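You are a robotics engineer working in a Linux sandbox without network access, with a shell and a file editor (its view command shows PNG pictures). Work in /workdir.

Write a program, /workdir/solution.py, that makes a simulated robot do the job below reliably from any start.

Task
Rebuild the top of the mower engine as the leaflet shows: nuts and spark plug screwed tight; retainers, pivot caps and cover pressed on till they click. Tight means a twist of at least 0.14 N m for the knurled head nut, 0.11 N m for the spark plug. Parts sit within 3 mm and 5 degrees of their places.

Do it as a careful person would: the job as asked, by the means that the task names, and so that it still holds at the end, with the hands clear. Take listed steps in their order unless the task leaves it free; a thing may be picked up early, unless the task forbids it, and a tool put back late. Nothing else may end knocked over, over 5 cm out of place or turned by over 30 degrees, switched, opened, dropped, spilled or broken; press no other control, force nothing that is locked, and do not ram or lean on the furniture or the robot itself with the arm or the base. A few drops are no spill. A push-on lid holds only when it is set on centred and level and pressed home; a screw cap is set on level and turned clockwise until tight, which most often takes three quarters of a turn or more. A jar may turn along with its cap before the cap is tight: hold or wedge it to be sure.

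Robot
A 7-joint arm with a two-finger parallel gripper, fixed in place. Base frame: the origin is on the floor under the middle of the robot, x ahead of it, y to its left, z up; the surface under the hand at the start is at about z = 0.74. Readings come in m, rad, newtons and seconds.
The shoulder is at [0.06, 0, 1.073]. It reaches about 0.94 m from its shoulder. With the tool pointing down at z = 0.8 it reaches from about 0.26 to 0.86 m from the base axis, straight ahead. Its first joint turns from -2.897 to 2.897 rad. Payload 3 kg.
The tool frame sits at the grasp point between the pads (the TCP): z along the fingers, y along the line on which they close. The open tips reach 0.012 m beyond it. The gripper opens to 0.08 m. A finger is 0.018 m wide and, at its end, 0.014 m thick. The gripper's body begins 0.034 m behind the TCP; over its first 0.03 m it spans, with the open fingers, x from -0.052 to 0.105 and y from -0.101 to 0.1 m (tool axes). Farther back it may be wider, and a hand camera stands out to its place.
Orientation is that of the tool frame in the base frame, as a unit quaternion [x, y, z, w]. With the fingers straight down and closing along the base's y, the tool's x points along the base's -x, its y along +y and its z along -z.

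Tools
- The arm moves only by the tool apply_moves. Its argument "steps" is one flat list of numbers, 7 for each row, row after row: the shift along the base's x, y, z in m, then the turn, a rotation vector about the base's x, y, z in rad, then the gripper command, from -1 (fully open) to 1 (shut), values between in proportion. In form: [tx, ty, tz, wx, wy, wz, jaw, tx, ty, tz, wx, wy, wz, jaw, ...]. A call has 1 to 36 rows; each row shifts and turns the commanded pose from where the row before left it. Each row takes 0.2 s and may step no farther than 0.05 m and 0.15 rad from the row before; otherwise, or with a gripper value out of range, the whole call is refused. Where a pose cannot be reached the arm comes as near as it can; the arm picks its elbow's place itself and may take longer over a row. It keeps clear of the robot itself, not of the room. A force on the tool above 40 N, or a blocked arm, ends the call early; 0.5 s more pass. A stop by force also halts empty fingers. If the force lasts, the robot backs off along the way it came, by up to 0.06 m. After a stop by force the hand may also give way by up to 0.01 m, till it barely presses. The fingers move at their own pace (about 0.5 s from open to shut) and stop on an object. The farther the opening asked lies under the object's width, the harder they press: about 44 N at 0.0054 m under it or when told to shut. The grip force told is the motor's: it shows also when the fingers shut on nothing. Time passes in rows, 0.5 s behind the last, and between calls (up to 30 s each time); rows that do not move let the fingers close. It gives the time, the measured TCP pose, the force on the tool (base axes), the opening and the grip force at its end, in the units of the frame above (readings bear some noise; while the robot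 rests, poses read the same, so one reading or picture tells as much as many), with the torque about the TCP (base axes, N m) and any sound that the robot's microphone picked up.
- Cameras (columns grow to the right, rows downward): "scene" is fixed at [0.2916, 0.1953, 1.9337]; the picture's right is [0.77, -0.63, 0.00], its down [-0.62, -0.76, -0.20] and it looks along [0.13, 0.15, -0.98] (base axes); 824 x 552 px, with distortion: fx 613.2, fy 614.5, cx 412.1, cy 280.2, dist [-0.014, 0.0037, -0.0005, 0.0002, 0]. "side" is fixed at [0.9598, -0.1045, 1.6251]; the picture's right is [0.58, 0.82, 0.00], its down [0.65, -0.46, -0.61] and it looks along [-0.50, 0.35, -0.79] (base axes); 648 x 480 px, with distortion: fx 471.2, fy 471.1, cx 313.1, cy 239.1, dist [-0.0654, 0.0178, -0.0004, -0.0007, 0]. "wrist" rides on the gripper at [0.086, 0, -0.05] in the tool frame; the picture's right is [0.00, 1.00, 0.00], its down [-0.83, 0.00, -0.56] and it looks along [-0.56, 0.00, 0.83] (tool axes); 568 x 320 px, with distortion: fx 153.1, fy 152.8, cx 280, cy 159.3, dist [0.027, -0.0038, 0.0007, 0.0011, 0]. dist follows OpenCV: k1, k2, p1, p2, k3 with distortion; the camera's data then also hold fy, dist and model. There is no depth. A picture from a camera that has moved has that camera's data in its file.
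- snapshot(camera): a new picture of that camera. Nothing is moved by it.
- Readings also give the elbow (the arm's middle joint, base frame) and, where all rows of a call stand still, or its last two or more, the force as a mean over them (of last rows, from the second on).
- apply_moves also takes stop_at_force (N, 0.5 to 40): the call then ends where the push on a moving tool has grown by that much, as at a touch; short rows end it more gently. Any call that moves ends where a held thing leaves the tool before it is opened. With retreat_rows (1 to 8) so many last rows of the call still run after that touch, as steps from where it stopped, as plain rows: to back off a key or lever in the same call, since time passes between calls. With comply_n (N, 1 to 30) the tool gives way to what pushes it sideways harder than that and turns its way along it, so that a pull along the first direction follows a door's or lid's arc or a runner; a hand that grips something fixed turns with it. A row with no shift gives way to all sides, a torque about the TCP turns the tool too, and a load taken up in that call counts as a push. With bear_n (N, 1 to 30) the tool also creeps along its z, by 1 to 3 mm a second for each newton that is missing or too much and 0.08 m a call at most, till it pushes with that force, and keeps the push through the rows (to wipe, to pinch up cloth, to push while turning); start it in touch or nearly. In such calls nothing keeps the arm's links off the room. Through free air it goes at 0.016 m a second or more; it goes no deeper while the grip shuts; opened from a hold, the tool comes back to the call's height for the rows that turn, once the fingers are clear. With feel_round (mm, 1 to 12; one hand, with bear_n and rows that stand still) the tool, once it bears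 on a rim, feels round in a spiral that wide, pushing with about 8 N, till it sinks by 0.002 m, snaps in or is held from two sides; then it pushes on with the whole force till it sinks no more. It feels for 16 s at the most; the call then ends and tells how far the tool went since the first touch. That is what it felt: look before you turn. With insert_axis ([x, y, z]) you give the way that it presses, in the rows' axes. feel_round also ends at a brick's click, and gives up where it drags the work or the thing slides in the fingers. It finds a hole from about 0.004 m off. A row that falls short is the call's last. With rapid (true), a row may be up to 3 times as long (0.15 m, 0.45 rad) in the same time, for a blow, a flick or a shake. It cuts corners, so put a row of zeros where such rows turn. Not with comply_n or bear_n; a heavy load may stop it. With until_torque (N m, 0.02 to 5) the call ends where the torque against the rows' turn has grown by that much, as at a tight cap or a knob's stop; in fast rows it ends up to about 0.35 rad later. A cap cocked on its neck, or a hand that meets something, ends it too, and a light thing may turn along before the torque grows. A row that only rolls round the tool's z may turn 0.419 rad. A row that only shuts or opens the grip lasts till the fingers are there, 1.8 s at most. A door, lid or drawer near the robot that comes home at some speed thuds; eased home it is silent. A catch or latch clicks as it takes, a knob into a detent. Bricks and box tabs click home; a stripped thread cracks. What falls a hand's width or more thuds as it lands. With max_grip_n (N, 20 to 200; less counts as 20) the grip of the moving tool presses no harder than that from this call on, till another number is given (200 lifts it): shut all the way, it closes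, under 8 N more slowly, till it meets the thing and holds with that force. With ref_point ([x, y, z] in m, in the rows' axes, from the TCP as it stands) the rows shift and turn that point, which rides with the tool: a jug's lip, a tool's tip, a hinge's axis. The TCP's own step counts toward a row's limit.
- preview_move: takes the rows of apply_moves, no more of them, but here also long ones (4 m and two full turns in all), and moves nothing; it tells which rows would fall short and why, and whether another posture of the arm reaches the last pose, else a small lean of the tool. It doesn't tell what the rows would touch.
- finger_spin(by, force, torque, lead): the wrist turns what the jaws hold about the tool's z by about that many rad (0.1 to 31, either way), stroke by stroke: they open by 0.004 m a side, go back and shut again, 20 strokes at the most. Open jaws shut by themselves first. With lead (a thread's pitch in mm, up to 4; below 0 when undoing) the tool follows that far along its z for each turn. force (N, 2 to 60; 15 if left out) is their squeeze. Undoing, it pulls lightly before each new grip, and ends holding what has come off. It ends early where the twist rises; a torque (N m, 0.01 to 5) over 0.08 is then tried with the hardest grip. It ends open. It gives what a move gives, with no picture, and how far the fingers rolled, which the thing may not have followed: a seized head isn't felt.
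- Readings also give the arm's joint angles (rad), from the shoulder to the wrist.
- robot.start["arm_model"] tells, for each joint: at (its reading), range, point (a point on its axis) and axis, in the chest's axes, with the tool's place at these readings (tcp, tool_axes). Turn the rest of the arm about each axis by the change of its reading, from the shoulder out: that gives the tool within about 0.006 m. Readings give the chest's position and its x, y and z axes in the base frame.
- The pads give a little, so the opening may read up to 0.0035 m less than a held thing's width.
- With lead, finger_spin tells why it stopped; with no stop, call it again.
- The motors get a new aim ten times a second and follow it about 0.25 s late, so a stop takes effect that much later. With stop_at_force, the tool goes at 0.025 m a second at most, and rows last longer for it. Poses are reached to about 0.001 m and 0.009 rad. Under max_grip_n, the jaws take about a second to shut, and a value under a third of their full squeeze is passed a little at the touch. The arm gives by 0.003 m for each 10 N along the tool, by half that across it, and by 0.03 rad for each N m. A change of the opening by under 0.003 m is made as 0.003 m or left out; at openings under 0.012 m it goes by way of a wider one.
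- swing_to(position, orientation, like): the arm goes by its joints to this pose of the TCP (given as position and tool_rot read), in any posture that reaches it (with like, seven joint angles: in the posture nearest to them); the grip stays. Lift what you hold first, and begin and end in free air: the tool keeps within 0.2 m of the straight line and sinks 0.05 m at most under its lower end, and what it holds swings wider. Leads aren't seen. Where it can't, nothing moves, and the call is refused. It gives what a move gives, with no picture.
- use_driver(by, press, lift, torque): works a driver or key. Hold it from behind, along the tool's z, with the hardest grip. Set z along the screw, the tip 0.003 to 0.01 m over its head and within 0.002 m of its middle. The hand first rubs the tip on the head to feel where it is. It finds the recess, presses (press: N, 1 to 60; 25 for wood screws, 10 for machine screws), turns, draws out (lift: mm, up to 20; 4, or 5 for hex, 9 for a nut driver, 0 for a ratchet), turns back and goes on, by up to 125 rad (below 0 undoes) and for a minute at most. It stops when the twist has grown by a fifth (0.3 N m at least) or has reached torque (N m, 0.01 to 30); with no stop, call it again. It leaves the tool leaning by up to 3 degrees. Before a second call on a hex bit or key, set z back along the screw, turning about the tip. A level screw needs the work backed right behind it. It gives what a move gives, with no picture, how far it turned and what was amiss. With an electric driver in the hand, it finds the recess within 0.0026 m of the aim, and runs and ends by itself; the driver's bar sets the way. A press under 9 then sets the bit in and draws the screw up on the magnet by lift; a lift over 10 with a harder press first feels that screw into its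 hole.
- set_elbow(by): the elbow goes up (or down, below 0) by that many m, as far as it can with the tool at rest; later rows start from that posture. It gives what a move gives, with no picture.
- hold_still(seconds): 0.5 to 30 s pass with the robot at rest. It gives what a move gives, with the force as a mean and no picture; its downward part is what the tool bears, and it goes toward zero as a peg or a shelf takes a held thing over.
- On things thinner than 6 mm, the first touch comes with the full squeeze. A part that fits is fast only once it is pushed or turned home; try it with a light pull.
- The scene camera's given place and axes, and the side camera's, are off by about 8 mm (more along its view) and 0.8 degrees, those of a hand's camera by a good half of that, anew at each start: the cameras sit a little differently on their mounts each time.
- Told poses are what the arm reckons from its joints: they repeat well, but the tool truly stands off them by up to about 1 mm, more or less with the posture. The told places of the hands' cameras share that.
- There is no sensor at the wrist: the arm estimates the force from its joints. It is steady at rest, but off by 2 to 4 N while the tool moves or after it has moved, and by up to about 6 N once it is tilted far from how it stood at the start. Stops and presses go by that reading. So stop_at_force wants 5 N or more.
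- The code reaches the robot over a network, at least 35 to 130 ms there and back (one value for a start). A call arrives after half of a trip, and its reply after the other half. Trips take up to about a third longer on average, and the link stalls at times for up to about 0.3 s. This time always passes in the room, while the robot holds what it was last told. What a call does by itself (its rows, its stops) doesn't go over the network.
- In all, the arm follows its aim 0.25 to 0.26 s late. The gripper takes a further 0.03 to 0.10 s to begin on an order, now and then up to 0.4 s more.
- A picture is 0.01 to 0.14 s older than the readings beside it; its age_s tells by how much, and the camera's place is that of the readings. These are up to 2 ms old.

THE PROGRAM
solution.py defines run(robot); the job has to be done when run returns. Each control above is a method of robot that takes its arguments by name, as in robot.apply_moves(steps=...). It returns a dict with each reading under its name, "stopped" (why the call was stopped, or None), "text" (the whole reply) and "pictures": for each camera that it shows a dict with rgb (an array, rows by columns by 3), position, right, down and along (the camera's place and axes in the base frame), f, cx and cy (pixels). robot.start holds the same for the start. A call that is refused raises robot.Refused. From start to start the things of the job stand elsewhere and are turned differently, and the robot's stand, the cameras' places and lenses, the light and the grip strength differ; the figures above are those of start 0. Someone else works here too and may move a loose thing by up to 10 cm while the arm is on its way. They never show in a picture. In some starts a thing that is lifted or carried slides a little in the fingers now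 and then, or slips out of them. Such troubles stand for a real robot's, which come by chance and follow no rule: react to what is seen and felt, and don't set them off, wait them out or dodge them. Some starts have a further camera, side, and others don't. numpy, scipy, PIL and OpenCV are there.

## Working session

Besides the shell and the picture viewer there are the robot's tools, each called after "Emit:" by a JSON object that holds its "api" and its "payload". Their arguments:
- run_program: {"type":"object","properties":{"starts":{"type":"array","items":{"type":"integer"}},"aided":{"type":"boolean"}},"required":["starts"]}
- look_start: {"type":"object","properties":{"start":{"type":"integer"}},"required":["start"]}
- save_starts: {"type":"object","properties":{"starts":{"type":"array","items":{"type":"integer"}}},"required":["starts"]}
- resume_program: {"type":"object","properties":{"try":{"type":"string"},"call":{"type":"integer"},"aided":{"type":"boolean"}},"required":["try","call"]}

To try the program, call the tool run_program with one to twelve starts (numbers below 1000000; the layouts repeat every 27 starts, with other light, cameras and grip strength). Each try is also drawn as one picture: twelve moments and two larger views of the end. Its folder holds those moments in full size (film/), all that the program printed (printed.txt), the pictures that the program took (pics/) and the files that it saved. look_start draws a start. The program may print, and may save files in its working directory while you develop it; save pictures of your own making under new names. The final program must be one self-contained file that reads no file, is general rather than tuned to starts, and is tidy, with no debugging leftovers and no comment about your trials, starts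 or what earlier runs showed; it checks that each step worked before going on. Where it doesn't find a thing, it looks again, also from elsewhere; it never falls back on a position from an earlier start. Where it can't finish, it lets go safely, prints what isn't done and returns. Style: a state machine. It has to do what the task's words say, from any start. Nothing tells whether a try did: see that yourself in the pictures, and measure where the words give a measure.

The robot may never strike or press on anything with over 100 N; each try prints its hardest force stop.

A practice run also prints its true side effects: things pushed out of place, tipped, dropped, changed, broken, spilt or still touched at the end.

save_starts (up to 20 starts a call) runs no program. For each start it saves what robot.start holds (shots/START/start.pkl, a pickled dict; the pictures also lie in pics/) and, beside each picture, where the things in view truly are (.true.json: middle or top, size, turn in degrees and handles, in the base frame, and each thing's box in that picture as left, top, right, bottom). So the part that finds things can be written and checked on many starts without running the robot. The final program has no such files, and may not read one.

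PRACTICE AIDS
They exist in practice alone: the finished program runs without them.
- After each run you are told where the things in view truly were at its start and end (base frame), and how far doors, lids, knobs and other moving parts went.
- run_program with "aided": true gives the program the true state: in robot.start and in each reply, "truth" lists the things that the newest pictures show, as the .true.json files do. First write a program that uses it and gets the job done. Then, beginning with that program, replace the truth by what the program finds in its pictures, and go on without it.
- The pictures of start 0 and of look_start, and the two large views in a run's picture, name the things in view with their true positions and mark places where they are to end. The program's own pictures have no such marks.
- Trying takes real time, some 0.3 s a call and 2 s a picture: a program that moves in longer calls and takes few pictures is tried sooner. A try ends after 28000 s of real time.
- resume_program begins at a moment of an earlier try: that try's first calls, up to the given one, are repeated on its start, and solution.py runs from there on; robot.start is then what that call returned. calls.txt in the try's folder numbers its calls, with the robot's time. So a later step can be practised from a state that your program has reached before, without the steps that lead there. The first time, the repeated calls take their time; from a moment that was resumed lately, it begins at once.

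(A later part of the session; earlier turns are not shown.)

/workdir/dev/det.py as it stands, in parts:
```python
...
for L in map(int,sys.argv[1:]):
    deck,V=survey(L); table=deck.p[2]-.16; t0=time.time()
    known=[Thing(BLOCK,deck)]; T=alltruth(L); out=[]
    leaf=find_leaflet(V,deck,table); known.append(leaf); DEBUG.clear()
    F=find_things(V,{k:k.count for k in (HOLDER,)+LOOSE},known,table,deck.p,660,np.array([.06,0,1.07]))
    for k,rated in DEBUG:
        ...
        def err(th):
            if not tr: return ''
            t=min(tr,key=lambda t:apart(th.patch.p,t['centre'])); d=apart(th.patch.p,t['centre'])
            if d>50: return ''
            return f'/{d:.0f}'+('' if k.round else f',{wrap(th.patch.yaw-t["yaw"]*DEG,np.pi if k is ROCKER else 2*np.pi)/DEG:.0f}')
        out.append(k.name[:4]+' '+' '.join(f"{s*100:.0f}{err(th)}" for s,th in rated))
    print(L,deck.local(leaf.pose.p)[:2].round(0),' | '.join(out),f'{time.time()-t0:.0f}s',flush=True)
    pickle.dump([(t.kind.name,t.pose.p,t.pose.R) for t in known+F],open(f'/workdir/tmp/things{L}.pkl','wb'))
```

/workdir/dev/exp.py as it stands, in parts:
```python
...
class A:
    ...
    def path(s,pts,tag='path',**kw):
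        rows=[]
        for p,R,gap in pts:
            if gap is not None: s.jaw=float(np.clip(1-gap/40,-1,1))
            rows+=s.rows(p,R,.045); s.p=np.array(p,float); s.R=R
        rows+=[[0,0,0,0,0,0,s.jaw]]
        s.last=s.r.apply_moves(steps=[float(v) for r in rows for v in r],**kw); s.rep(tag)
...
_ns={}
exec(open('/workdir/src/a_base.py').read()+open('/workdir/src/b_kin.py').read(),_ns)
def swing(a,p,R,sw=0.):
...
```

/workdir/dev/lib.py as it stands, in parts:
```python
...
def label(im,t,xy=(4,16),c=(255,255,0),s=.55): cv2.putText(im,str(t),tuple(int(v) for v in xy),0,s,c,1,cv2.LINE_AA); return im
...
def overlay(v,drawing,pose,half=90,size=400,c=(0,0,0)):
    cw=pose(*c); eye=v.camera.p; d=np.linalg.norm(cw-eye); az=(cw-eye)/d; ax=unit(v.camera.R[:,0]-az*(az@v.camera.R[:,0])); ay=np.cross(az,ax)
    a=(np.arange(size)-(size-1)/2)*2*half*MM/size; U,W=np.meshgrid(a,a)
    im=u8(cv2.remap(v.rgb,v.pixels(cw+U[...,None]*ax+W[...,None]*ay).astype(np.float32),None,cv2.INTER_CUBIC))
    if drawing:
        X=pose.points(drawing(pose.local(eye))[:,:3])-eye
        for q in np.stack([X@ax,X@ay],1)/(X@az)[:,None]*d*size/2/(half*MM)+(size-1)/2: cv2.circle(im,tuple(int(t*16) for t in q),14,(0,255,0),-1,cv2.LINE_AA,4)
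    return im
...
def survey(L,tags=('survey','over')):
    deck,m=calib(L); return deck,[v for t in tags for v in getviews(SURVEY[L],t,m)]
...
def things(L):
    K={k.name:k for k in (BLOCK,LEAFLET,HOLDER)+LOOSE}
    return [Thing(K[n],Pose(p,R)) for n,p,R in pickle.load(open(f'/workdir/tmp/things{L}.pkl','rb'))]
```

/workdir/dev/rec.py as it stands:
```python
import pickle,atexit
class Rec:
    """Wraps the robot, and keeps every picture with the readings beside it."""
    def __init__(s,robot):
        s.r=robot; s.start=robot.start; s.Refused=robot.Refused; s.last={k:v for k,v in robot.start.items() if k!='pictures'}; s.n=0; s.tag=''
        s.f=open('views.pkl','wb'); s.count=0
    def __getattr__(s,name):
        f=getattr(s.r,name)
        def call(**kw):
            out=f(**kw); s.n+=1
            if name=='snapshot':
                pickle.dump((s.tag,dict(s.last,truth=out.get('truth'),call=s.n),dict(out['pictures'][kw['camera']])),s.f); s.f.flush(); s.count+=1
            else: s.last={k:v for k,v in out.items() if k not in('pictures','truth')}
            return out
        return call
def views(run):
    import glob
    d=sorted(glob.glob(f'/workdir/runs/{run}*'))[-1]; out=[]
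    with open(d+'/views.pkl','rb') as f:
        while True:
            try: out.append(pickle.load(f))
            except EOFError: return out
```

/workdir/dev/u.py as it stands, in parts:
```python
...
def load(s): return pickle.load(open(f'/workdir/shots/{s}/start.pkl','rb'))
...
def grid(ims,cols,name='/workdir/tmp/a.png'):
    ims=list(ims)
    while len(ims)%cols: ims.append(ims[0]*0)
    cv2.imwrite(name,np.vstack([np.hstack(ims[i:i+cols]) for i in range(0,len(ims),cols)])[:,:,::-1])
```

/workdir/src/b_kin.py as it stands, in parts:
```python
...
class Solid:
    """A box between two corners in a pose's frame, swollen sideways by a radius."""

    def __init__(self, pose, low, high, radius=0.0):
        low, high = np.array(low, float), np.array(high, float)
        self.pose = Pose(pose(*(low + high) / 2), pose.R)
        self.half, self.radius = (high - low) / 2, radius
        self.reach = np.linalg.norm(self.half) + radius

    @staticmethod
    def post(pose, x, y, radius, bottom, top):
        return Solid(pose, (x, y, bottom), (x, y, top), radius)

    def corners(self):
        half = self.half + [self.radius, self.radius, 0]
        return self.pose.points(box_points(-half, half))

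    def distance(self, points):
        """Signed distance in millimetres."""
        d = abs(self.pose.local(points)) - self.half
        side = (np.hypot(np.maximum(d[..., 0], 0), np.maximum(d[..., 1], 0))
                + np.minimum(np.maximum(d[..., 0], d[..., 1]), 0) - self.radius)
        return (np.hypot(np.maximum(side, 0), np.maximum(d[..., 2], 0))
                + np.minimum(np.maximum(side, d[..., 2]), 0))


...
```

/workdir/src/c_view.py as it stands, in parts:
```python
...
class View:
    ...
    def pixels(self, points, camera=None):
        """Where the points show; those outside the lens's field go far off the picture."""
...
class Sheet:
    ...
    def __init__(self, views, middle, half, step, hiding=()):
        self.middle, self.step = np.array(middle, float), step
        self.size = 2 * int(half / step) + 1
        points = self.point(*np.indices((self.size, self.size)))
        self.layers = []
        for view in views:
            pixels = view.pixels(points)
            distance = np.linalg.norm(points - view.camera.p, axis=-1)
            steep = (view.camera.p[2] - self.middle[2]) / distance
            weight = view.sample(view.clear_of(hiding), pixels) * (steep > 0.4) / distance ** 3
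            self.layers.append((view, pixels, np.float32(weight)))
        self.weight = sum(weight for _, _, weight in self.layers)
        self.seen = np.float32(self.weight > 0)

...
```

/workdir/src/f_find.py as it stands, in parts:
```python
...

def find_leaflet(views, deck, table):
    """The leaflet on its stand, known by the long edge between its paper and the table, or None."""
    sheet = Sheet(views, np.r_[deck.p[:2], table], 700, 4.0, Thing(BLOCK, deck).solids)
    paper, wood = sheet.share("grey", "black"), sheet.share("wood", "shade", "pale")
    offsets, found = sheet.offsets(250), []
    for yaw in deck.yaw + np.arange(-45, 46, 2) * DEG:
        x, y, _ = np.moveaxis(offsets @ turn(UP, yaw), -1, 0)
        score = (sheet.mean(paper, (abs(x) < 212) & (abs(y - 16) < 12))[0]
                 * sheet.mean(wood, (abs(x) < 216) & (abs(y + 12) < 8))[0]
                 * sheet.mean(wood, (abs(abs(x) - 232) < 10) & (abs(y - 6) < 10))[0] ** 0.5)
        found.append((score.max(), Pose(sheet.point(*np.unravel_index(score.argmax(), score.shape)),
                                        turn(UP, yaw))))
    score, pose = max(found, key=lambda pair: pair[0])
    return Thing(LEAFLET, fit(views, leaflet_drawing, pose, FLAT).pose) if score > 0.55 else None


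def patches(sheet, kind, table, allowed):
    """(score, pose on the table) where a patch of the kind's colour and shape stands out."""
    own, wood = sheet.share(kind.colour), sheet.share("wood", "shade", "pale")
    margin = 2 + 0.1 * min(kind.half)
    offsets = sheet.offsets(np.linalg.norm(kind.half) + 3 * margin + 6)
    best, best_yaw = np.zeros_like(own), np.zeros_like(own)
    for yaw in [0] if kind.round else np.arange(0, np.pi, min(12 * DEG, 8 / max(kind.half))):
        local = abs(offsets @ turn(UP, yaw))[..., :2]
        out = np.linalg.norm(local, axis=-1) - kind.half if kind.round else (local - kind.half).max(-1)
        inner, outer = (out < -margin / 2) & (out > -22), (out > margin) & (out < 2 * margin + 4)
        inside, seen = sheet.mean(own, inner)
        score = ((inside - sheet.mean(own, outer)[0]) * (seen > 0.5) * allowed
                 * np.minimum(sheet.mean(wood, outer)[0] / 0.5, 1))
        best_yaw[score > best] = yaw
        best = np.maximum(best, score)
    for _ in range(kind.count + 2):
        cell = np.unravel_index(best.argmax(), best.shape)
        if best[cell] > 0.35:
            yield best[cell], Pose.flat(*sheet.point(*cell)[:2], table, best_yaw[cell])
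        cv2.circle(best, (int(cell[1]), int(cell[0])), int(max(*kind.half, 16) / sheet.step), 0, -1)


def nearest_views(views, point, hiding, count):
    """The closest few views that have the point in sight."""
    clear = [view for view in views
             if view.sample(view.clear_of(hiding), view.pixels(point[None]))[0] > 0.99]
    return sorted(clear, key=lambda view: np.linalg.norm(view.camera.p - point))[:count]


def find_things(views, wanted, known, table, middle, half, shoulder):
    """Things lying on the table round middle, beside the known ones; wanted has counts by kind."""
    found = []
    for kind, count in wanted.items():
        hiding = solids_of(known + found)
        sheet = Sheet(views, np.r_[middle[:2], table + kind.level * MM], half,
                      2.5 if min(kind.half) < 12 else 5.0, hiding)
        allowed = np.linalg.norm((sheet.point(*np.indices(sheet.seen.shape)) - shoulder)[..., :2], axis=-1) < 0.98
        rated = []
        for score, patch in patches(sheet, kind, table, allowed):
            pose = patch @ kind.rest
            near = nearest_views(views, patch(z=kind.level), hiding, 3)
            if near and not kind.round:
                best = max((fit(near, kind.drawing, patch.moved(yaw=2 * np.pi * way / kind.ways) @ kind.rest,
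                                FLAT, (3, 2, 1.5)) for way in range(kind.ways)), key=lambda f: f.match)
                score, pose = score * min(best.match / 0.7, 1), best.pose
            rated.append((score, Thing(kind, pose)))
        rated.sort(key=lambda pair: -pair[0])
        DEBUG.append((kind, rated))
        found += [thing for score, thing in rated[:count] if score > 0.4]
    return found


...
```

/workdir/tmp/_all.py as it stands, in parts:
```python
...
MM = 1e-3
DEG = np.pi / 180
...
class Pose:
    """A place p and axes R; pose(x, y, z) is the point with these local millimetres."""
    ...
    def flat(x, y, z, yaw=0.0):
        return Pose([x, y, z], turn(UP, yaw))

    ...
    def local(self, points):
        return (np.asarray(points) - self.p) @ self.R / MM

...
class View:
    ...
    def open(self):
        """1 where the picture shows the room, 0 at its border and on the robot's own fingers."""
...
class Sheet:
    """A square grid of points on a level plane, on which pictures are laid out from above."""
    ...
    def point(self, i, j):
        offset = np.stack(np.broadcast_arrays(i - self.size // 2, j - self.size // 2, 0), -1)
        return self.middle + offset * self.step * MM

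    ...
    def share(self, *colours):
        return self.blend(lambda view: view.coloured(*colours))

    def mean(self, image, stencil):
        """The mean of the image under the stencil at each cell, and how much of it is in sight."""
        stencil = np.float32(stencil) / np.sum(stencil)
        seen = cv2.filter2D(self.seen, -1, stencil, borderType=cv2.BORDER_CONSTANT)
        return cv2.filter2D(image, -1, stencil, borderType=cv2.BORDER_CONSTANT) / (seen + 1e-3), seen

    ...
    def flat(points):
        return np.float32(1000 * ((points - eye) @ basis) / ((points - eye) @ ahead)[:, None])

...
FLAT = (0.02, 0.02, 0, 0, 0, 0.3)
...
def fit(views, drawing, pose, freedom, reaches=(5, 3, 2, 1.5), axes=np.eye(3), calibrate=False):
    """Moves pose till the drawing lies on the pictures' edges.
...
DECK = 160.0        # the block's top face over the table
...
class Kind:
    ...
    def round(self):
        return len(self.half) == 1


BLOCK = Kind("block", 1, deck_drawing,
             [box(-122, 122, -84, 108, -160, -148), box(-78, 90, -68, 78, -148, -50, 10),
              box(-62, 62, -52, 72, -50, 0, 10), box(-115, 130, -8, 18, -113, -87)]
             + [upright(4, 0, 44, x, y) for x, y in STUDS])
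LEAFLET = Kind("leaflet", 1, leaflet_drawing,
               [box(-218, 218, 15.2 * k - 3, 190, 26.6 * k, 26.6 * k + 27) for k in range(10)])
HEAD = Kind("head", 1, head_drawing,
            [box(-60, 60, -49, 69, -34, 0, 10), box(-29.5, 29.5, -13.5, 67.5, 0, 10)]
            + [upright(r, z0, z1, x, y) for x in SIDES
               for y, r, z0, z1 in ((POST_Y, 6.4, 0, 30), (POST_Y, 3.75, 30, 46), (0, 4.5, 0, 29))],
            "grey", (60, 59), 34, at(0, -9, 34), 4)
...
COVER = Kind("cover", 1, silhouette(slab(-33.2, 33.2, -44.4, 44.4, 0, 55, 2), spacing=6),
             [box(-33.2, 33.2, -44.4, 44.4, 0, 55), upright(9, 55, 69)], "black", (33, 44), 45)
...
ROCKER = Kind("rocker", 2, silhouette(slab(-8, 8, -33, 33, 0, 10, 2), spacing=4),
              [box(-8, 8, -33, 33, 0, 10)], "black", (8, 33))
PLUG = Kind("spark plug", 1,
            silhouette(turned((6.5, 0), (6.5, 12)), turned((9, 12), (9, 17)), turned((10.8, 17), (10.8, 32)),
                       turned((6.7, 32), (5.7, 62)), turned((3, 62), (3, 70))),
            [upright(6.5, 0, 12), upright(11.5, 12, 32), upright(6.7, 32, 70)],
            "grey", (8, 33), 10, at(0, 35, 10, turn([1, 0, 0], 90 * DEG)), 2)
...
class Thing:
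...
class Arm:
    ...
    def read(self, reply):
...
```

View /workdir/tmp/a.png

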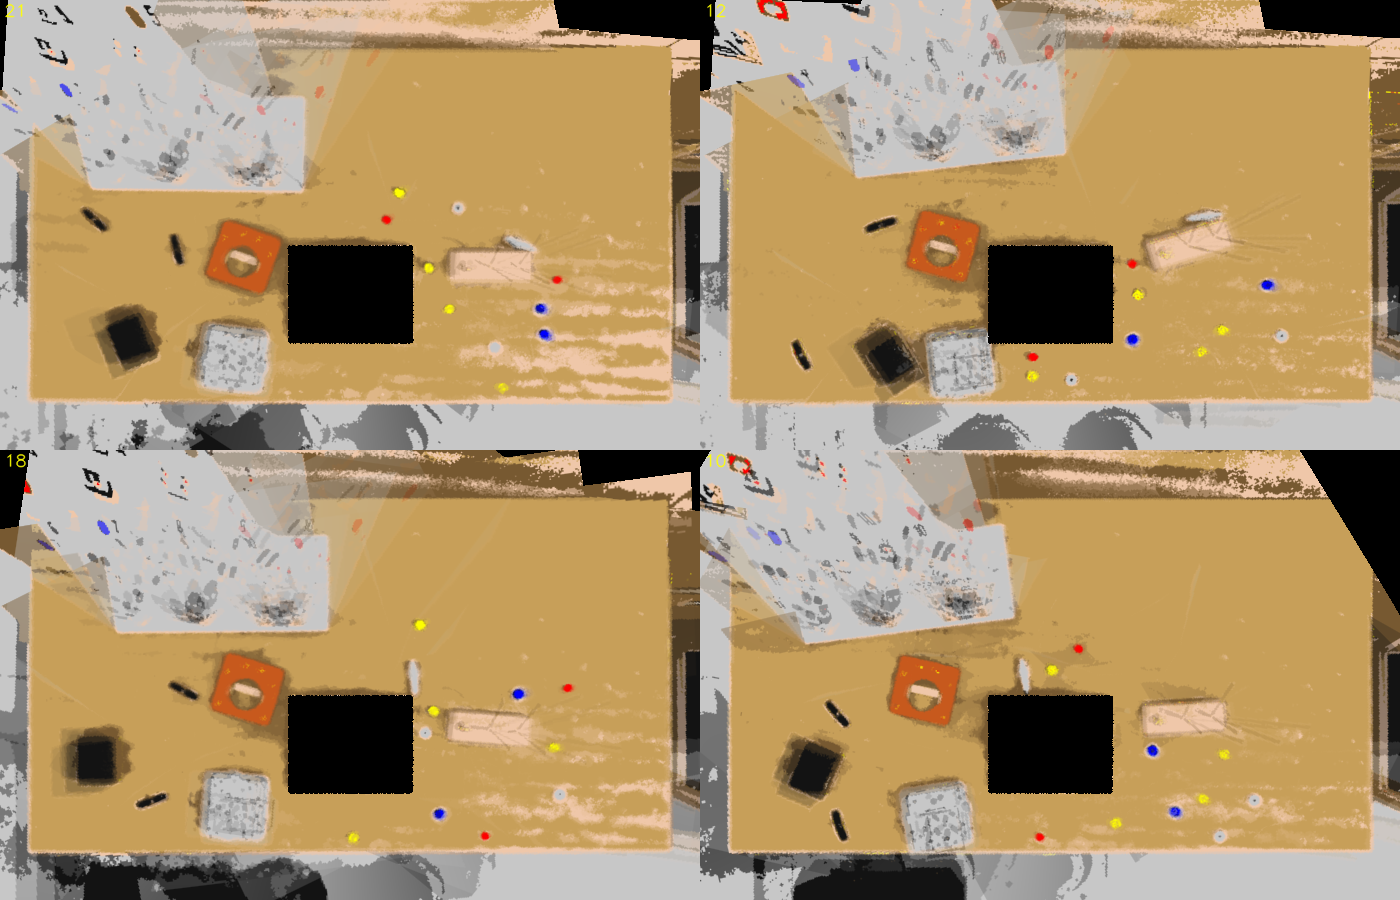

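```bash
cd /workdir && sed -i 's/\* sheet.mean(wood, (abs(abs(x) - 232) < 10) \& (abs(y - 6) < 10))\[0\] \*\* 0.5)/* (1 + sheet.mean(wood, (abs(abs(x) - 232) < 10) \& (abs(y - 6) < 10))[0]) \/ 2)/' src/f_find.py
(OMP_NUM_THREADS=1 python dev/det.py 0 1 2 3 4 5 6 7 8 9 10 11 12 13 > tmp/d1.txt 2>&1 &) ; OMP_NUM_THREADS=1 python dev/det.py 14 15 16 17 18 19 20 21 22 23 24 25 26 > tmp/d2.txt 2>&1; sleep 20; cat tmp/d1.txt tmp/d2.txt | sed 's/rod .*cove/cove/; s/| rock.*| spar/| spar/; s/| nut.*reta/| reta/'
cat > dev/v1.py <<'E'
import sys; sys.path.insert(0,'dev')
from lib import *
ims=[]
for L,k,half in ((22,COVER,90),(3,COVER,90),(5,PLUG,50),(14,PLUG,50),(23,ROCKER,50),(8,HEAD,100),(3,LEAFLET,300),(12,LEAFLET,300)):
    deck,V=survey(L); T=things(L); t=[t for t in T if t.kind is k][-1]
    v=nearest_views(V,t.pose(0,-20 if k is LEAFLET else 0,10),T[0].solids,1)[0]
    ims.append(label(overlay(v,k.drawing,t.pose,half,330,(0,0,30 if k in (PLUG,COVER) else 0)),L))
grid(ims,4)
E
python dev/v1.py
```

```text
0 [-303.  241.] cove 92 24 22 | spar 59/1,-3 52/34,172 27 | reta 90/3 89/2 38 12s
1 [ 369. -627.] cove 88 14 8 | spar 67/0,-2 22 22 | reta 98/1 97/1 56 50 12s
2 [-257.  251.] cove 90 23 11 | spar 60/2,7 25 25 | reta 93/2 87/2 51 50 12s
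3 [-338.  216.] cove 83 | spar 50/0,-2 19/33,7 | reta 77/1 63/2 35 12s
4 [-342.  190.] cove 88 | spar 63/2,-1 25/34,178 20 | reta 98/2 60/4 49 47 12s
5 [-420.  193.] cove 88 | spar 79/4,-176 21 18 | reta 98/3 88/2 51 50 12s
6 [-319.  268.] cove 87 | spar 59/2,1 15 12/40,180 | reta 87/1 80/1 12s
7 [-364.  280.] cove 88 22 | spar 53/2,7 26 23 | reta 99/2 85/1 11s
8 [ 689. -403.] cove 92 23 18 | spar 74 68/0,-2 42 | reta 90/1 89/1 73 60 11s
9 [-308.  237.] cove 90 | spar 72/0,4 34 34 | reta 94/1 78/1 53 52 11s
10 [-594. -506.] cove 92 | spar 70/2,-1 29 22 | reta 95/1 94/0 53 52 12s
11 [-249.  185.] cove 93 25 22 | spar 77/1,-2 23 20 | reta 93/1 90/1 38 37 12s
12 [-185.  271.] cove 90 9 | spar 53/4,-9 21 21 | reta 91/2 89/2 50 47 11s
13 [-425.  196.] cove 89 24 | spar 74/1,2 | reta 96/2 69/2 11s
14 [-306.  198.] cove 88 | spar 44/3,-4 27 21 | reta 92/4 85/2 49 37 12s
15 [-218.  202.] cove 91 20 18 | spar 58/2,5 | reta 99/0 59/1 38 36 12s
16 [-203.  243.] cove 89 | spar 65/3,-5 17 16 | reta 99/2 96/1 41 12s
17 [-333.  255.] cove 92 19 | spar 68/3,-5 23/37,173 21 | reta 99/2 86/2 48 37 12s
18 [-262.  240.] cove 86 | spar 68/0,3 51 20 | reta 97/3 95/1 48 43 12s
19 [-357.  258.] cove 93 31 | spar 73/1,4 24 21 | reta 99/2 99/2 12s
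20 [-228.  286.] cove 93 21 | spar 54/1,0 26 10 | reta 99/0 89/0 59 45 12s
21 [-313.  222.] cove 91 | spar 71/2,-2 24 17 | reta 97/1 69/1 37 37 12s
22 [-156.  248.] cove 42 | spar 55/2,6 24 14 | reta 97/1 91/1 38 11s
23 [-337.  193.] cove 87 | spar 61/0,6 51 25 | reta 93/0 91/1 11s
24 [-324.  260.] cove 89 17 15 | spar 77/3,3 21 19 | reta 80/3 64/2 38 38 11s
25 [ 541. -599.] cove 90 22 9 | spar 70/2,1 36 31 | reta 98/3 54/0 50 48 12s
26 [-219.  284.] cove 87 24 | spar 68/1,-5 | reta 94/2 94/2 49 12s
```

```bash
cd /workdir && python - <<'E'
s=open('src/f_find.py').read()
a=s.index("def find_leaflet"); b=s.index("    paper, wood = ")
s=s[:a]+'''def find_table(views, deck):
    """The table as a solid, from the stretch of wood round the engine."""
    sheet = Sheet(views, deck(z=-DECK), 800, 4.0, Thing(BLOCK, deck).solids)
    wood = ndimage.binary_opening(sheet.share("wood", "pale") > 0.5, np.ones((5, 5)))
    labels, _ = ndimage.label(wood)
    near = np.linalg.norm(sheet.point(*np.indices(wood.shape)) - sheet.middle, axis=-1) < 0.3
    cells = np.nonzero(labels == np.bincount(labels[wood & near]).argmax())
    (x, y), (length, width), angle = cv2.minAreaRect(np.float32(sheet.point(*cells)[:, :2] / MM))
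    return Solid(Pose.flat(x * MM, y * MM, sheet.middle[2], angle * DEG),
                 (-length / 2, -width / 2, -40), (length / 2, width / 2, 0))


def on_table(table, points, margin):
    return np.all(abs(table.pose.local(points)[..., :2]) < table.half[:2] - margin, -1)


def find_leaflet(views, deck, table):
    """The leaflet on its stand, known by the long edge between its paper and the table, or None."""
    sheet = Sheet(views, deck(z=-DECK), 700, 4.0, Thing(BLOCK, deck).solids)
    allowed = on_table(table, sheet.point(*np.indices(sheet.seen.shape)), 60)
'''+s[b:]
s=s.replace("score = (sheet.mean(paper, (abs(x) < 212)","score = (allowed * sheet.mean(paper, (abs(x) < 212)")
s=s.replace("def patches(sheet, kind, table, allowed):","def patches(sheet, kind, table):")
s=s.replace("    margin = 2 + 0.1 * min(kind.half)\n","    allowed = on_table(table, sheet.point(*np.indices(own.shape)), 6)\n    margin = 2 + 0.1 * min(kind.half)\n")
s=s.replace("Pose.flat(*sheet.point(*cell)[:2], table, best_yaw[cell])","Pose.flat(*sheet.point(*cell)[:2], table.top, best_yaw[cell])")
s=s.replace("def find_things(views, wanted, known, table, middle, half, shoulder):","def find_things(views, wanted, known, table, middle, half):")
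s=s.replace("table + kind.level * MM], half,","table.top + kind.level * MM], half,")
s=s.replace("        allowed = np.linalg.norm((sheet.point(*np.indices(sheet.seen.shape)) - shoulder)[..., :2], axis=-1) < 0.98\n","")
s=s.replace("patches(sheet, kind, table, allowed)","patches(sheet, kind, table)")
open('src/f_find.py','w').write(s)
s=open('src/b_kin.py').read()
s=s.replace("        self.reach = np.linalg.norm(self.half) + radius\n","        self.reach = np.linalg.norm(self.half) + radius\n        self.top = self.pose(z=self.half[2])[2]\n")
a=s.index("    @staticmethod\n    def post"); b=s.index("    def corners")
s=s[:a]+s[b:]
open('src/b_kin.py','w').write(s)
s=open('dev/det.py').read()
s=s.replace("table=deck.p[2]-.16;","table=find_table(V,deck);").replace(",660,np.array([.06,0,1.07]))",",700)").replace("print(L,","print(L,deck.local(table.pose.p)[:2].round(0),table.half[:2].round(0),")
s=s.replace("for t in known+F]","for t in known+F]+[(table.pose.p,table.pose.R,table.half)]")
open('dev/det.py','w').write(s)
s=open('dev/lib.py').read()
s=s.replace("pickle.load(open(f'/workdir/tmp/things{L}.pkl','rb'))]","pickle.load(open(f'/workdir/tmp/things{L}.pkl','rb'))[:-1]]\ndef tableof(L):\n    p,R,h=pickle.load(open(f'/workdir/tmp/things{L}.pkl','rb'))[-1]; return Solid(Pose(p,R),-h,h)")
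open('dev/lib.py','w').write(s)
E
(OMP_NUM_THREADS=1 python dev/det.py 0 1 2 3 4 5 6 7 8 9 10 11 12 13 > tmp/d1.txt 2>&1 &) ; OMP_NUM_THREADS=1 python dev/det.py 14 15 16 17 18 19 20 21 22 23 24 25 26 > tmp/d2.txt 2>&1; sleep 25; cat tmp/d1.txt tmp/d2.txt | sed 's/rod .*| spar/| spar/; s/| nut.*reta/| reta/'; python dev/v1.py
```

```text
0 [ -1. 168.] [378. 651.] [-303.  241.] | spar 59/1,-3 52/34,172 27 | reta 90/3 89/2 52 11s
1 [ 10. 202.] [658. 410.] [-373.  157.] | spar 67/0,-2 26/36,169 | reta 98/1 97/1 50 12s
2 [ 36. 182.] [684. 390.] [-257.  251.] | spar 60/2,7 47 45/35,-153 | reta 93/2 87/2 42 12s
3 [ 17. 205.] [414. 668.] [-338.  216.] | spar 50/0,-2 19/33,7 | reta 77/1 63/2 35 11s
4 [  4. 161.] [372. 656.] [-342.  190.] | spar 63/2,-1 25/34,178 20 | reta 98/2 60/4 49 47 11s
5 [ 34. 150.] [360. 687.] [-420.  193.] | spar 79/4,-176 47/32,-22 35/32,22 | reta 98/3 88/2 11s
6 [  3. 162.] [374. 652.] [-319.  268.] | spar 59/2,1 19 12/40,180 | reta 87/1 80/1 51 11s
7 [ 22. 204.] [413. 672.] [-364.  280.] | spar 53/2,7 23 17/34,-1 | reta 99/2 85/1 11s
8 [ 62. 202.] [410. 710.] [-339.  230.] | spar 68/0,-2 20 | reta 90/1 89/1 39 37 11s
9 [ -0. 152.] [648. 360.] [-308.  237.] | spar 72/0,4 38 29/33,-5 | reta 94/1 78/1 62 43 12s
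10 [ -0. 150.] [648. 358.] [-289.  241.] | spar 70/2,-1 38/29,180 | reta 95/1 94/0 11s
11 [  2. 158.] [369. 653.] [-249.  185.] | spar 77/1,-2 23 | reta 93/1 90/1 55 36 11s
12 [ 43. 164.] [692. 372.] [-185.  271.] | spar 53/4,-9 16 15 | reta 91/2 89/2 35 12s
13 [ 21. 170.] [379. 669.] [-425.  196.] | spar 74/1,2 | reta 96/2 69/2 12s
14 [  0. 206.] [416. 651.] [-306.  198.] | spar 44/3,-4 23/34,-176 | reta 92/4 85/2 49 11s
15 [246. 161.] [371. 407.] [-116.  202.] | spar 58/2,5 18 | reta 99/0 59/1 11s
16 [  7. 162.] [375. 658.] [-203.  243.] | spar 65/3,-5 48 | reta 99/2 96/1 54 41 11s
17 [  4. 201.] [410. 652.] [-333.  255.] | spar 68/3,-5 23/37,173 22 | reta 99/2 86/2 48 11s
18 [ -0. 150.] [648. 358.] [-262.  240.] | spar 68/0,3 51 41/32,156 | reta 97/3 95/1 37 11s
19 [  1. 158.] [652. 368.] [-357.  258.] | spar 73/1,4 24 20/40,172 | reta 99/2 99/2 12s
20 [  4. 154.] [363. 655.] [-228.  286.] | spar 54/1,0 19 17 | reta 99/0 89/0 46 45 11s
21 [  4. 165.] [375. 653.] [-313.  222.] | spar 71/2,-2 68 | reta 97/1 69/1 51 35 11s
22 [ -0. 163.] [372. 651.] [-156.  248.] | spar 55/2,6 54 | reta 97/1 91/1 53 10s
23 [ 16. 205.] [414. 666.] [-337.  193.] | spar 61/0,6 51 27 | reta 93/0 91/1 11s
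24 [  3. 164.] [373. 653.] [-324.  260.] | spar 77/3,3 21 | reta 80/3 64/2 11s
25 [ 74. 202.] [726. 410.] [-251.  230.] | spar 70/2,1 56 16 | reta 98/3 54/0 45 45 12s
26 [ -3. 166.] [377. 652.] [-219.  284.] | spar 68/1,-5 17 | reta 94/2 94/2 63 49 13s
```

```bash
cd /workdir && python - <<'E'
s=open('src/f_find.py').read()
a=s.index("def find_table"); b=s.index("    paper, wood = ")
s=s[:a]+'''class Table:
    """The table's top: all but the stretches without wood that are wider than any part."""

    def __init__(self, views, deck):
        self.top = deck(z=-DECK)[2]
        self.solid = Solid(deck, (-1500, -1500, -DECK - 100), (1500, 1500, -DECK))
        self.sheet = Sheet(views, deck(z=-DECK), 800, 4.0, Thing(BLOCK, deck).solids)
        bare = self.sheet.share("wood", "shade", "pale") < 0.5
        wide = ndimage.distance_transform_edt(bare, self.sheet.step) > 75
        self.inland = ndimage.distance_transform_edt(~wide, self.sheet.step) - 75

    def margin(self, points):
        """How far (mm) the points lie inside the table's top."""
        cells = (np.asarray(points) - self.sheet.middle)[..., :2] / MM / self.sheet.step
        return ndimage.map_coordinates(self.inland, np.moveaxis(cells + self.sheet.size // 2, -1, 0),
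                                       order=1, cval=-1)


def find_leaflet(table, deck):
    """The leaflet on its stand, known by the long edge between its paper and the table, or None."""
    sheet = table.sheet
    allowed = deck.local(sheet.points)[..., 1] > -150
'''+s[b:]
s=s.replace('''fit(views, leaflet_drawing, pose, FLAT).pose''','''fit(sheet.views, leaflet_drawing, pose, FLAT).pose''')
s=s.replace("on_table(table, sheet.point(*np.indices(own.shape)), 6)","table.margin(sheet.points) > 8")
open('src/f_find.py','w').write(s)
s=open('src/c_view.py').read()
s=s.replace("        self.middle, self.step = np.array(middle, float), step\n        self.size = 2 * int(half / step) + 1\n        points = self.point(*np.indices((self.size, self.size)))","        self.views, self.middle, self.step = views, np.array(middle, float), step\n        self.size = 2 * int(half / step) + 1\n        self.points = self.point(*np.indices((self.size, self.size)))")
s=s.replace("            pixels = view.pixels(points)\n            distance = np.linalg.norm(points - view","            pixels = view.pixels(self.points)\n            distance = np.linalg.norm(self.points - view")
open('src/c_view.py','w').write(s)
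s=open('src/b_kin.py').read()
s=s.replace("        self.top = self.pose(z=self.half[2])[2]\n","")
open('src/b_kin.py','w').write(s)
s=open('dev/det.py').read()
s=s.replace("table=find_table(V,deck);","table=Table(V,deck);").replace("find_leaflet(V,deck,table)","find_leaflet(table,deck)").replace("deck.local(table.pose.p)[:2].round(0),table.half[:2].round(0),","")
s=s.replace("+[(table.pose.p,table.pose.R,table.half)]","")
open('dev/det.py','w').write(s)
s=open('dev/lib.py').read()
s=s[:s.index("def tableof")].replace("'rb'))[:-1]]","'rb'))]")
open('dev/lib.py','w').write(s)
E
(OMP_NUM_THREADS=1 python dev/det.py 0 1 2 3 4 5 6 7 8 9 10 11 12 13 > tmp/d1.txt 2>&1 &) ; OMP_NUM_THREADS=1 python dev/det.py 14 15 16 17 18 19 20 21 22 23 24 25 26 > tmp/d2.txt 2>&1; sleep 25; cat tmp/d1.txt tmp/d2.txt | sed 's/rod .*| spar/| spar/; s/| nut.*reta/| reta/' | paste - - ; python dev/v1.py
```

```text
0 [-303.  241.] | spar 59/1,-3 19 11 | reta 90/3 89/2 46 12s	1 [-373.  157.] | spar 67/0,-2 26/36,169 | reta 98/1 97/1 50 12s
2 [-764.  566.] | spar 73 61 60/2,7 | reta 93/2 87/2 65 59 13s	3 [-338.  216.] | spar 50/0,-2 19/33,7 | reta 77/1 63/2 35 13s
4 [-342.  190.] | spar 63/2,-1 20 12 | reta 98/2 60/4 49 47 13s	5 [-420.  193.] | spar 79/4,-176 18/38,11 | reta 98/3 88/2 13s
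6 [1109.   10.] | spar 59/2,1 40 28 | reta 87/1 80/1 50 48 13s	7 [-364.  280.] | spar 53/2,7 23 17/34,-1 | reta 99/2 85/1 13s
8 [-339.  230.] | spar 68/0,-2 26 17 | reta 90/1 89/1 39 37 13s	9 [-308.  237.] | spar 72/0,4 29/33,-5 23 | reta 94/1 78/1 62 43 13s
10 [-289.  241.] | spar 70/2,-1 22 | reta 95/1 94/0 56 13s	11 [-249.  185.] | spar 77/1,-2 23 14 | reta 93/1 90/1 39 37 13s
12 [-185.  271.] | spar 53/4,-9 16 15 | reta 91/2 89/2 73 35 12s	13 [-425.  196.] | spar 74/1,2 13 | reta 96/2 69/2 12s
14 [-306.  198.] | spar 44/3,-4 16 16 | reta 92/4 85/2 49 13s	15 [-218.  202.] | spar 58/2,5 30 | reta 99/0 59/1 38 13s
16 [-203.  243.] | spar 65/3,-5 48 | reta 99/2 96/1 45 41 13s	17 [-333.  255.] | spar 68/3,-5 23/37,173 21 | reta 99/2 86/2 54 48 13s
18 [-262.  240.] | spar 68/0,3 28 23 | reta 97/3 95/1 46 37 13s	19 [-357.  258.] | spar 73/1,4 25 24 | reta 99/2 99/2 13s
20 [-228.  286.] | spar 54/1,0 33 30 | reta 99/0 89/0 45 44 13s	21 [1106.   -2.] | spar 71/2,-2 38 32 | reta 97/1 69/1 48 48 13s
22 [-156.  248.] | spar 55/2,6 54 | reta 97/1 91/1 38 13s	23 [-337.  193.] | spar 61/0,6 22 22 | reta 93/0 91/1 40 13s
24 [-324.  260.] | spar 77/3,3 28 13 | reta 80/3 64/2 38 13s	25 [571. 721.] | spar 70/2,1 59 31 | reta 98/3 57 54/0 50 13s
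26 [-219.  284.] | spar 68/1,-5 22 11 | reta 94/2 94/2 49 45 13s	
```

```bash
cd /workdir && python - <<'E'
s=open('src/f_find.py').read()
s=s.replace("    allowed = deck.local(sheet.points)[..., 1] > -150\n","    allowed = np.all(abs(deck.local(sheet.points) - [0, 175, -DECK]) < [550, 275, 1], -1)\n")
open('src/f_find.py','w').write(s)
s=open('dev/det.py').read()
s=s.replace("            if d>50: return ''","            if d>50: return '@%d,%d'%tuple(deck.local(th.pose.p)[:2])")
open('dev/det.py','w').write(s)
E
(OMP_NUM_THREADS=1 python dev/det.py 2 6 21 25 12 > tmp/d1.txt 2>&1 &) ; OMP_NUM_THREADS=1 python dev/det.py 9 10 17 22 4 16 > tmp/d2.txt 2>&1;  cat tmp/d1.txt tmp/d2.txt | sed 's/rod .*| spar/| spar/; s/| nut.*reta/| reta/'  ; python dev/v1.py
```

```text
2 [-257.  251.] | spar 60/2,7 52@-634,395 41/36,-165 | reta 93/2 87/2 42@-640,409 13s
6 [-319.  268.] | spar 59/2,1 19@-640,322 15@653,-98 | reta 87/1 80/1 39@-635,345 13s
21 [-313.  222.] | spar 71/2,-2 32@855,-69 18@-672,306 | reta 97/1 69/1 58@-647,333 43@860,-97 13s
25 [-251.  230.] | spar 70/2,1 56@-660,313 16@644,-106 | reta 98/3 54/0 45@699,556 45@-242,-175 14s
12 [-185.  271.] | spar 53/4,-9 16@-644,381 15@658,-168 | reta 91/2 89/2 73@-676,427 35@652,-112 13s
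9 [-308.  237.] | spar 72/0,4 29/33,-5 23@650,-110 | reta 94/1 78/1 62@509,450 43@-144,-132 13s
10 [-289.  241.] | spar 70/2,-1 22@646,-111 | reta 95/1 94/0 56@655,-112 13s
17 [-333.  255.] | spar 68/3,-5 23/37,173 21@-645,299 | reta 99/2 86/2 54@-647,342 48@-146,-111 13s
22 [-156.  248.] | spar 55/2,6 54@-658,322 | reta 97/1 91/1 38@652,-114 13s
4 [-342.  190.] | spar 63/2,-1 20@651,-163 12@946,72 | reta 98/2 60/4 49@653,-117 47@-203,-164 13s
16 [-203.  243.] | spar 65/3,-5 48@-656,329 | reta 99/2 96/1 45@-632,351 41@-170,-133 13s
```

```bash
cd /workdir && python - <<'E'
s=open('src/f_find.py').read()
s=s.replace("np.minimum(sheet.mean(wood, outer)[0] / 0.5, 1))","np.interp(sheet.mean(wood, outer)[0], [0.4, 0.72], [0, 1]))")
open('src/f_find.py','w').write(s)
E
(OMP_NUM_THREADS=1 python dev/det.py 0 1 2 3 4 5 6 7 8 9 10 11 12 13 > tmp/d1.txt 2>&1 &) ; OMP_NUM_THREADS=1 python dev/det.py 14 15 16 17 18 19 20 21 22 23 24 25 26 > tmp/d2.txt 2>&1; sleep 25; cat tmp/d1.txt tmp/d2.txt | sed -E 's/\/[0-9]+(,-?[0-9]+)?//g; s/@-?[0-9]+,-?[0-9]+/@/g; s/ \[.*\]//; s/ [0-9]+s$//; s/ \| /|/g'; python dev/v1.py
```

```text
0 rod  92 26@ 24@|head 91 8@|gask 97|cove 92 24 22|rock 80 77|spar 59 25@ 14@|nut 69 68 68 56|spri 81 80|pivo 92 88@|reta 90 89 37@
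1 rod  90 27@ 12@|head 92|gask 97 30@ 22@|cove 88|rock 73 67|spar 67 26|nut 75 74 69 66|spri 73 63|pivo 93 85@|reta 98 97 50@
2 rod  90 47@ 19@|head 84 6@|gask 97 23@|cove 90 23 22|rock 78 73|spar 60 41|nut 68 66 60 57|spri 85 77|pivo 86@ 85|reta 93 87
3 rod  90 28@ 15@|head 74 12@ 7@|gask 97 28@|cove 83|rock 77 65 22|spar 50 19|nut 73 71 67 65|spri 78 75|pivo 89 88@|reta 77 63 36@
4 rod  91 50@ 6@|head 95 8@ 6@|gask 98 16@|cove 88|rock 68 63|spar 63 25|nut 85 59 49 48|spri 73 72|pivo 87 83@|reta 98 60 47@ 38@
5 rod  86 56@ 28@|head 96|gask 98 21@ 14@|cove 88|rock 74 73 17|spar 79 18|nut 83 71 70 64|spri 77 69|pivo 94 90@|reta 98 88
6 rod  88 20@ 19@|head 90 11@ 8@|gask 95|cove 87 21 18|rock 72 65 21@|spar 59 12|nut 81 70 67 62|spri 80 67|pivo 84@ 77|reta 87 80
7 rod  89 25@ 19@|head 91 11@|gask 98 28@|cove 88 22|rock 81 73|spar 53 23@ 17|nut 80 74 63 62|spri 86 66|pivo 95@ 92|reta 99 85
8 rod  88 25@ 6@|head 52|gask 96|cove 92 24 23|rock 77 73 31@|spar 68 20@|nut 79 62 59 57|spri 80 80|pivo 91@ 85|reta 90 89 38@
9 rod  85 47@ 45@|head 82|gask 96 20@ 20@|cove 90|rock 82 81|spar 72 38@ 29|nut 77 63 63 60|spri 85 83|pivo 92@ 90|reta 94 78 62@ 43@
10 rod  85 21@ 7@|head 84|gask 96|cove 92|rock 83 75|spar 70|nut 73 65 63 59|spri 76 66|pivo 93@ 87|reta 95 94
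11 rod  95 39@ 14@|head 95 9@|gask 98 38@ 20@|cove 93 22 15|rock 70 66|spar 77|nut 89 81 59 49|spri 88 84|pivo 87 86@|reta 93 90
12 rod  85 58@ 58@|head 88 8@|gask 97 18@|cove 90|rock 72 69|spar 53|nut 81 70 68 57|spri 83 75|pivo 93@ 85|reta 91 89 73@
13 rod  87 56@ 27@|head 92 12@|gask 97 22@ 17@|cove 89 24|rock 75 63|spar 74|nut 85 78 74 68|spri 87 61|pivo 89@ 87|reta 96 69
14 rod  93 35@ 22@|head 91 7@ 5@|gask 98 18@|cove 88|rock 81 80|spar 49|nut 80 71 65 59|spri 86 73|pivo 97@ 94|reta 92 85 49@
15 rod  90 44@ 21@|head 91 15@ 11@|gask 98 19@|cove 91 20 18|rock 65 64|spar 58 12@|nut 83 80 80 73|spri 81 60|pivo 87 85@|reta 99 59 38@
16 rod  87 29@ 14@|head 94 7@ 5@|gask 97|cove 89|rock 61 44|spar 65|nut 79 68 67 66|spri 55 54|pivo 89@ 85|reta 99 96 41@
17 rod  87 25@ 25@|head 94 10@ 8@|gask 97 17@|cove 92 19|rock 72 70 38@|spar 68 23|nut 81 76 63 62|spri 75 72|pivo 96 93@|reta 99 86 48@
18 rod  84 78@ 4@|head 94 10@|gask 97 15@|cove 86|rock 72 66|spar 68 41 28@|nut 88 77 66 61|spri 90 71|pivo 92@ 91|reta 97 95 37@
19 rod  94 19@ 14@|head 89 15@ 10@|gask 97 37@|cove 93 31 25|rock 82 75 25|spar 73 24@ 20|nut 83 76 66 63|spri 86 72|pivo 90 89@|reta 99 99
20 rod  86 54@ 10@|head 86 15@ 14@|gask 97 22@|cove 93 32 21|rock 77 72|spar 54 19@|nut 84 79 73 56|spri 87 81|pivo 94@ 90|reta 99 89 44@ 36@
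21 rod  86 33@ 10@|head 92 8@|gask 98 19@|cove 91 8|rock 69 62|spar 71 66@ 20@|nut 85 80 76 51|spri 79 61|pivo 88 82@|reta 97 69 35@
22 rod  91 29@ 19@|head 88 10@ 9@|gask 97 26@|cove 42|rock 79 75|spar 55 41@|nut 81 80 72 51|spri 87 79|pivo 96 93@|reta 97 91
23 rod  91 68@ 20@|head 90 14@|gask 95 21@ 20@|cove 87|rock 75 44|spar 61 22@ 16@|nut 68 65 64 61|spri 80 75|pivo 86@ 84|reta 93 91
24 rod  89 25@ 22@|head 84 6@ 6@|gask 98|cove 89 17 15|rock 60 52 14@|spar 77|nut 80 79 56 50|spri 70 55|pivo 93@ 90|reta 80 64
25 rod  93 41@ 24@|head 86 8@|gask 97 26@ 20@|cove 90 24 22|rock 70 68|spar 70 26@|nut 82 74 68 60|spri 82 66|pivo 91 89@|reta 98 54 45@ 45@
26 rod  93 20@ 11@|head 93 10@|gask 98|cove 87 24|rock 74 72|spar 68 6@|nut 79 76 72 68|spri 68 67|pivo 93 93@|reta 94 94 49@ 43@
```

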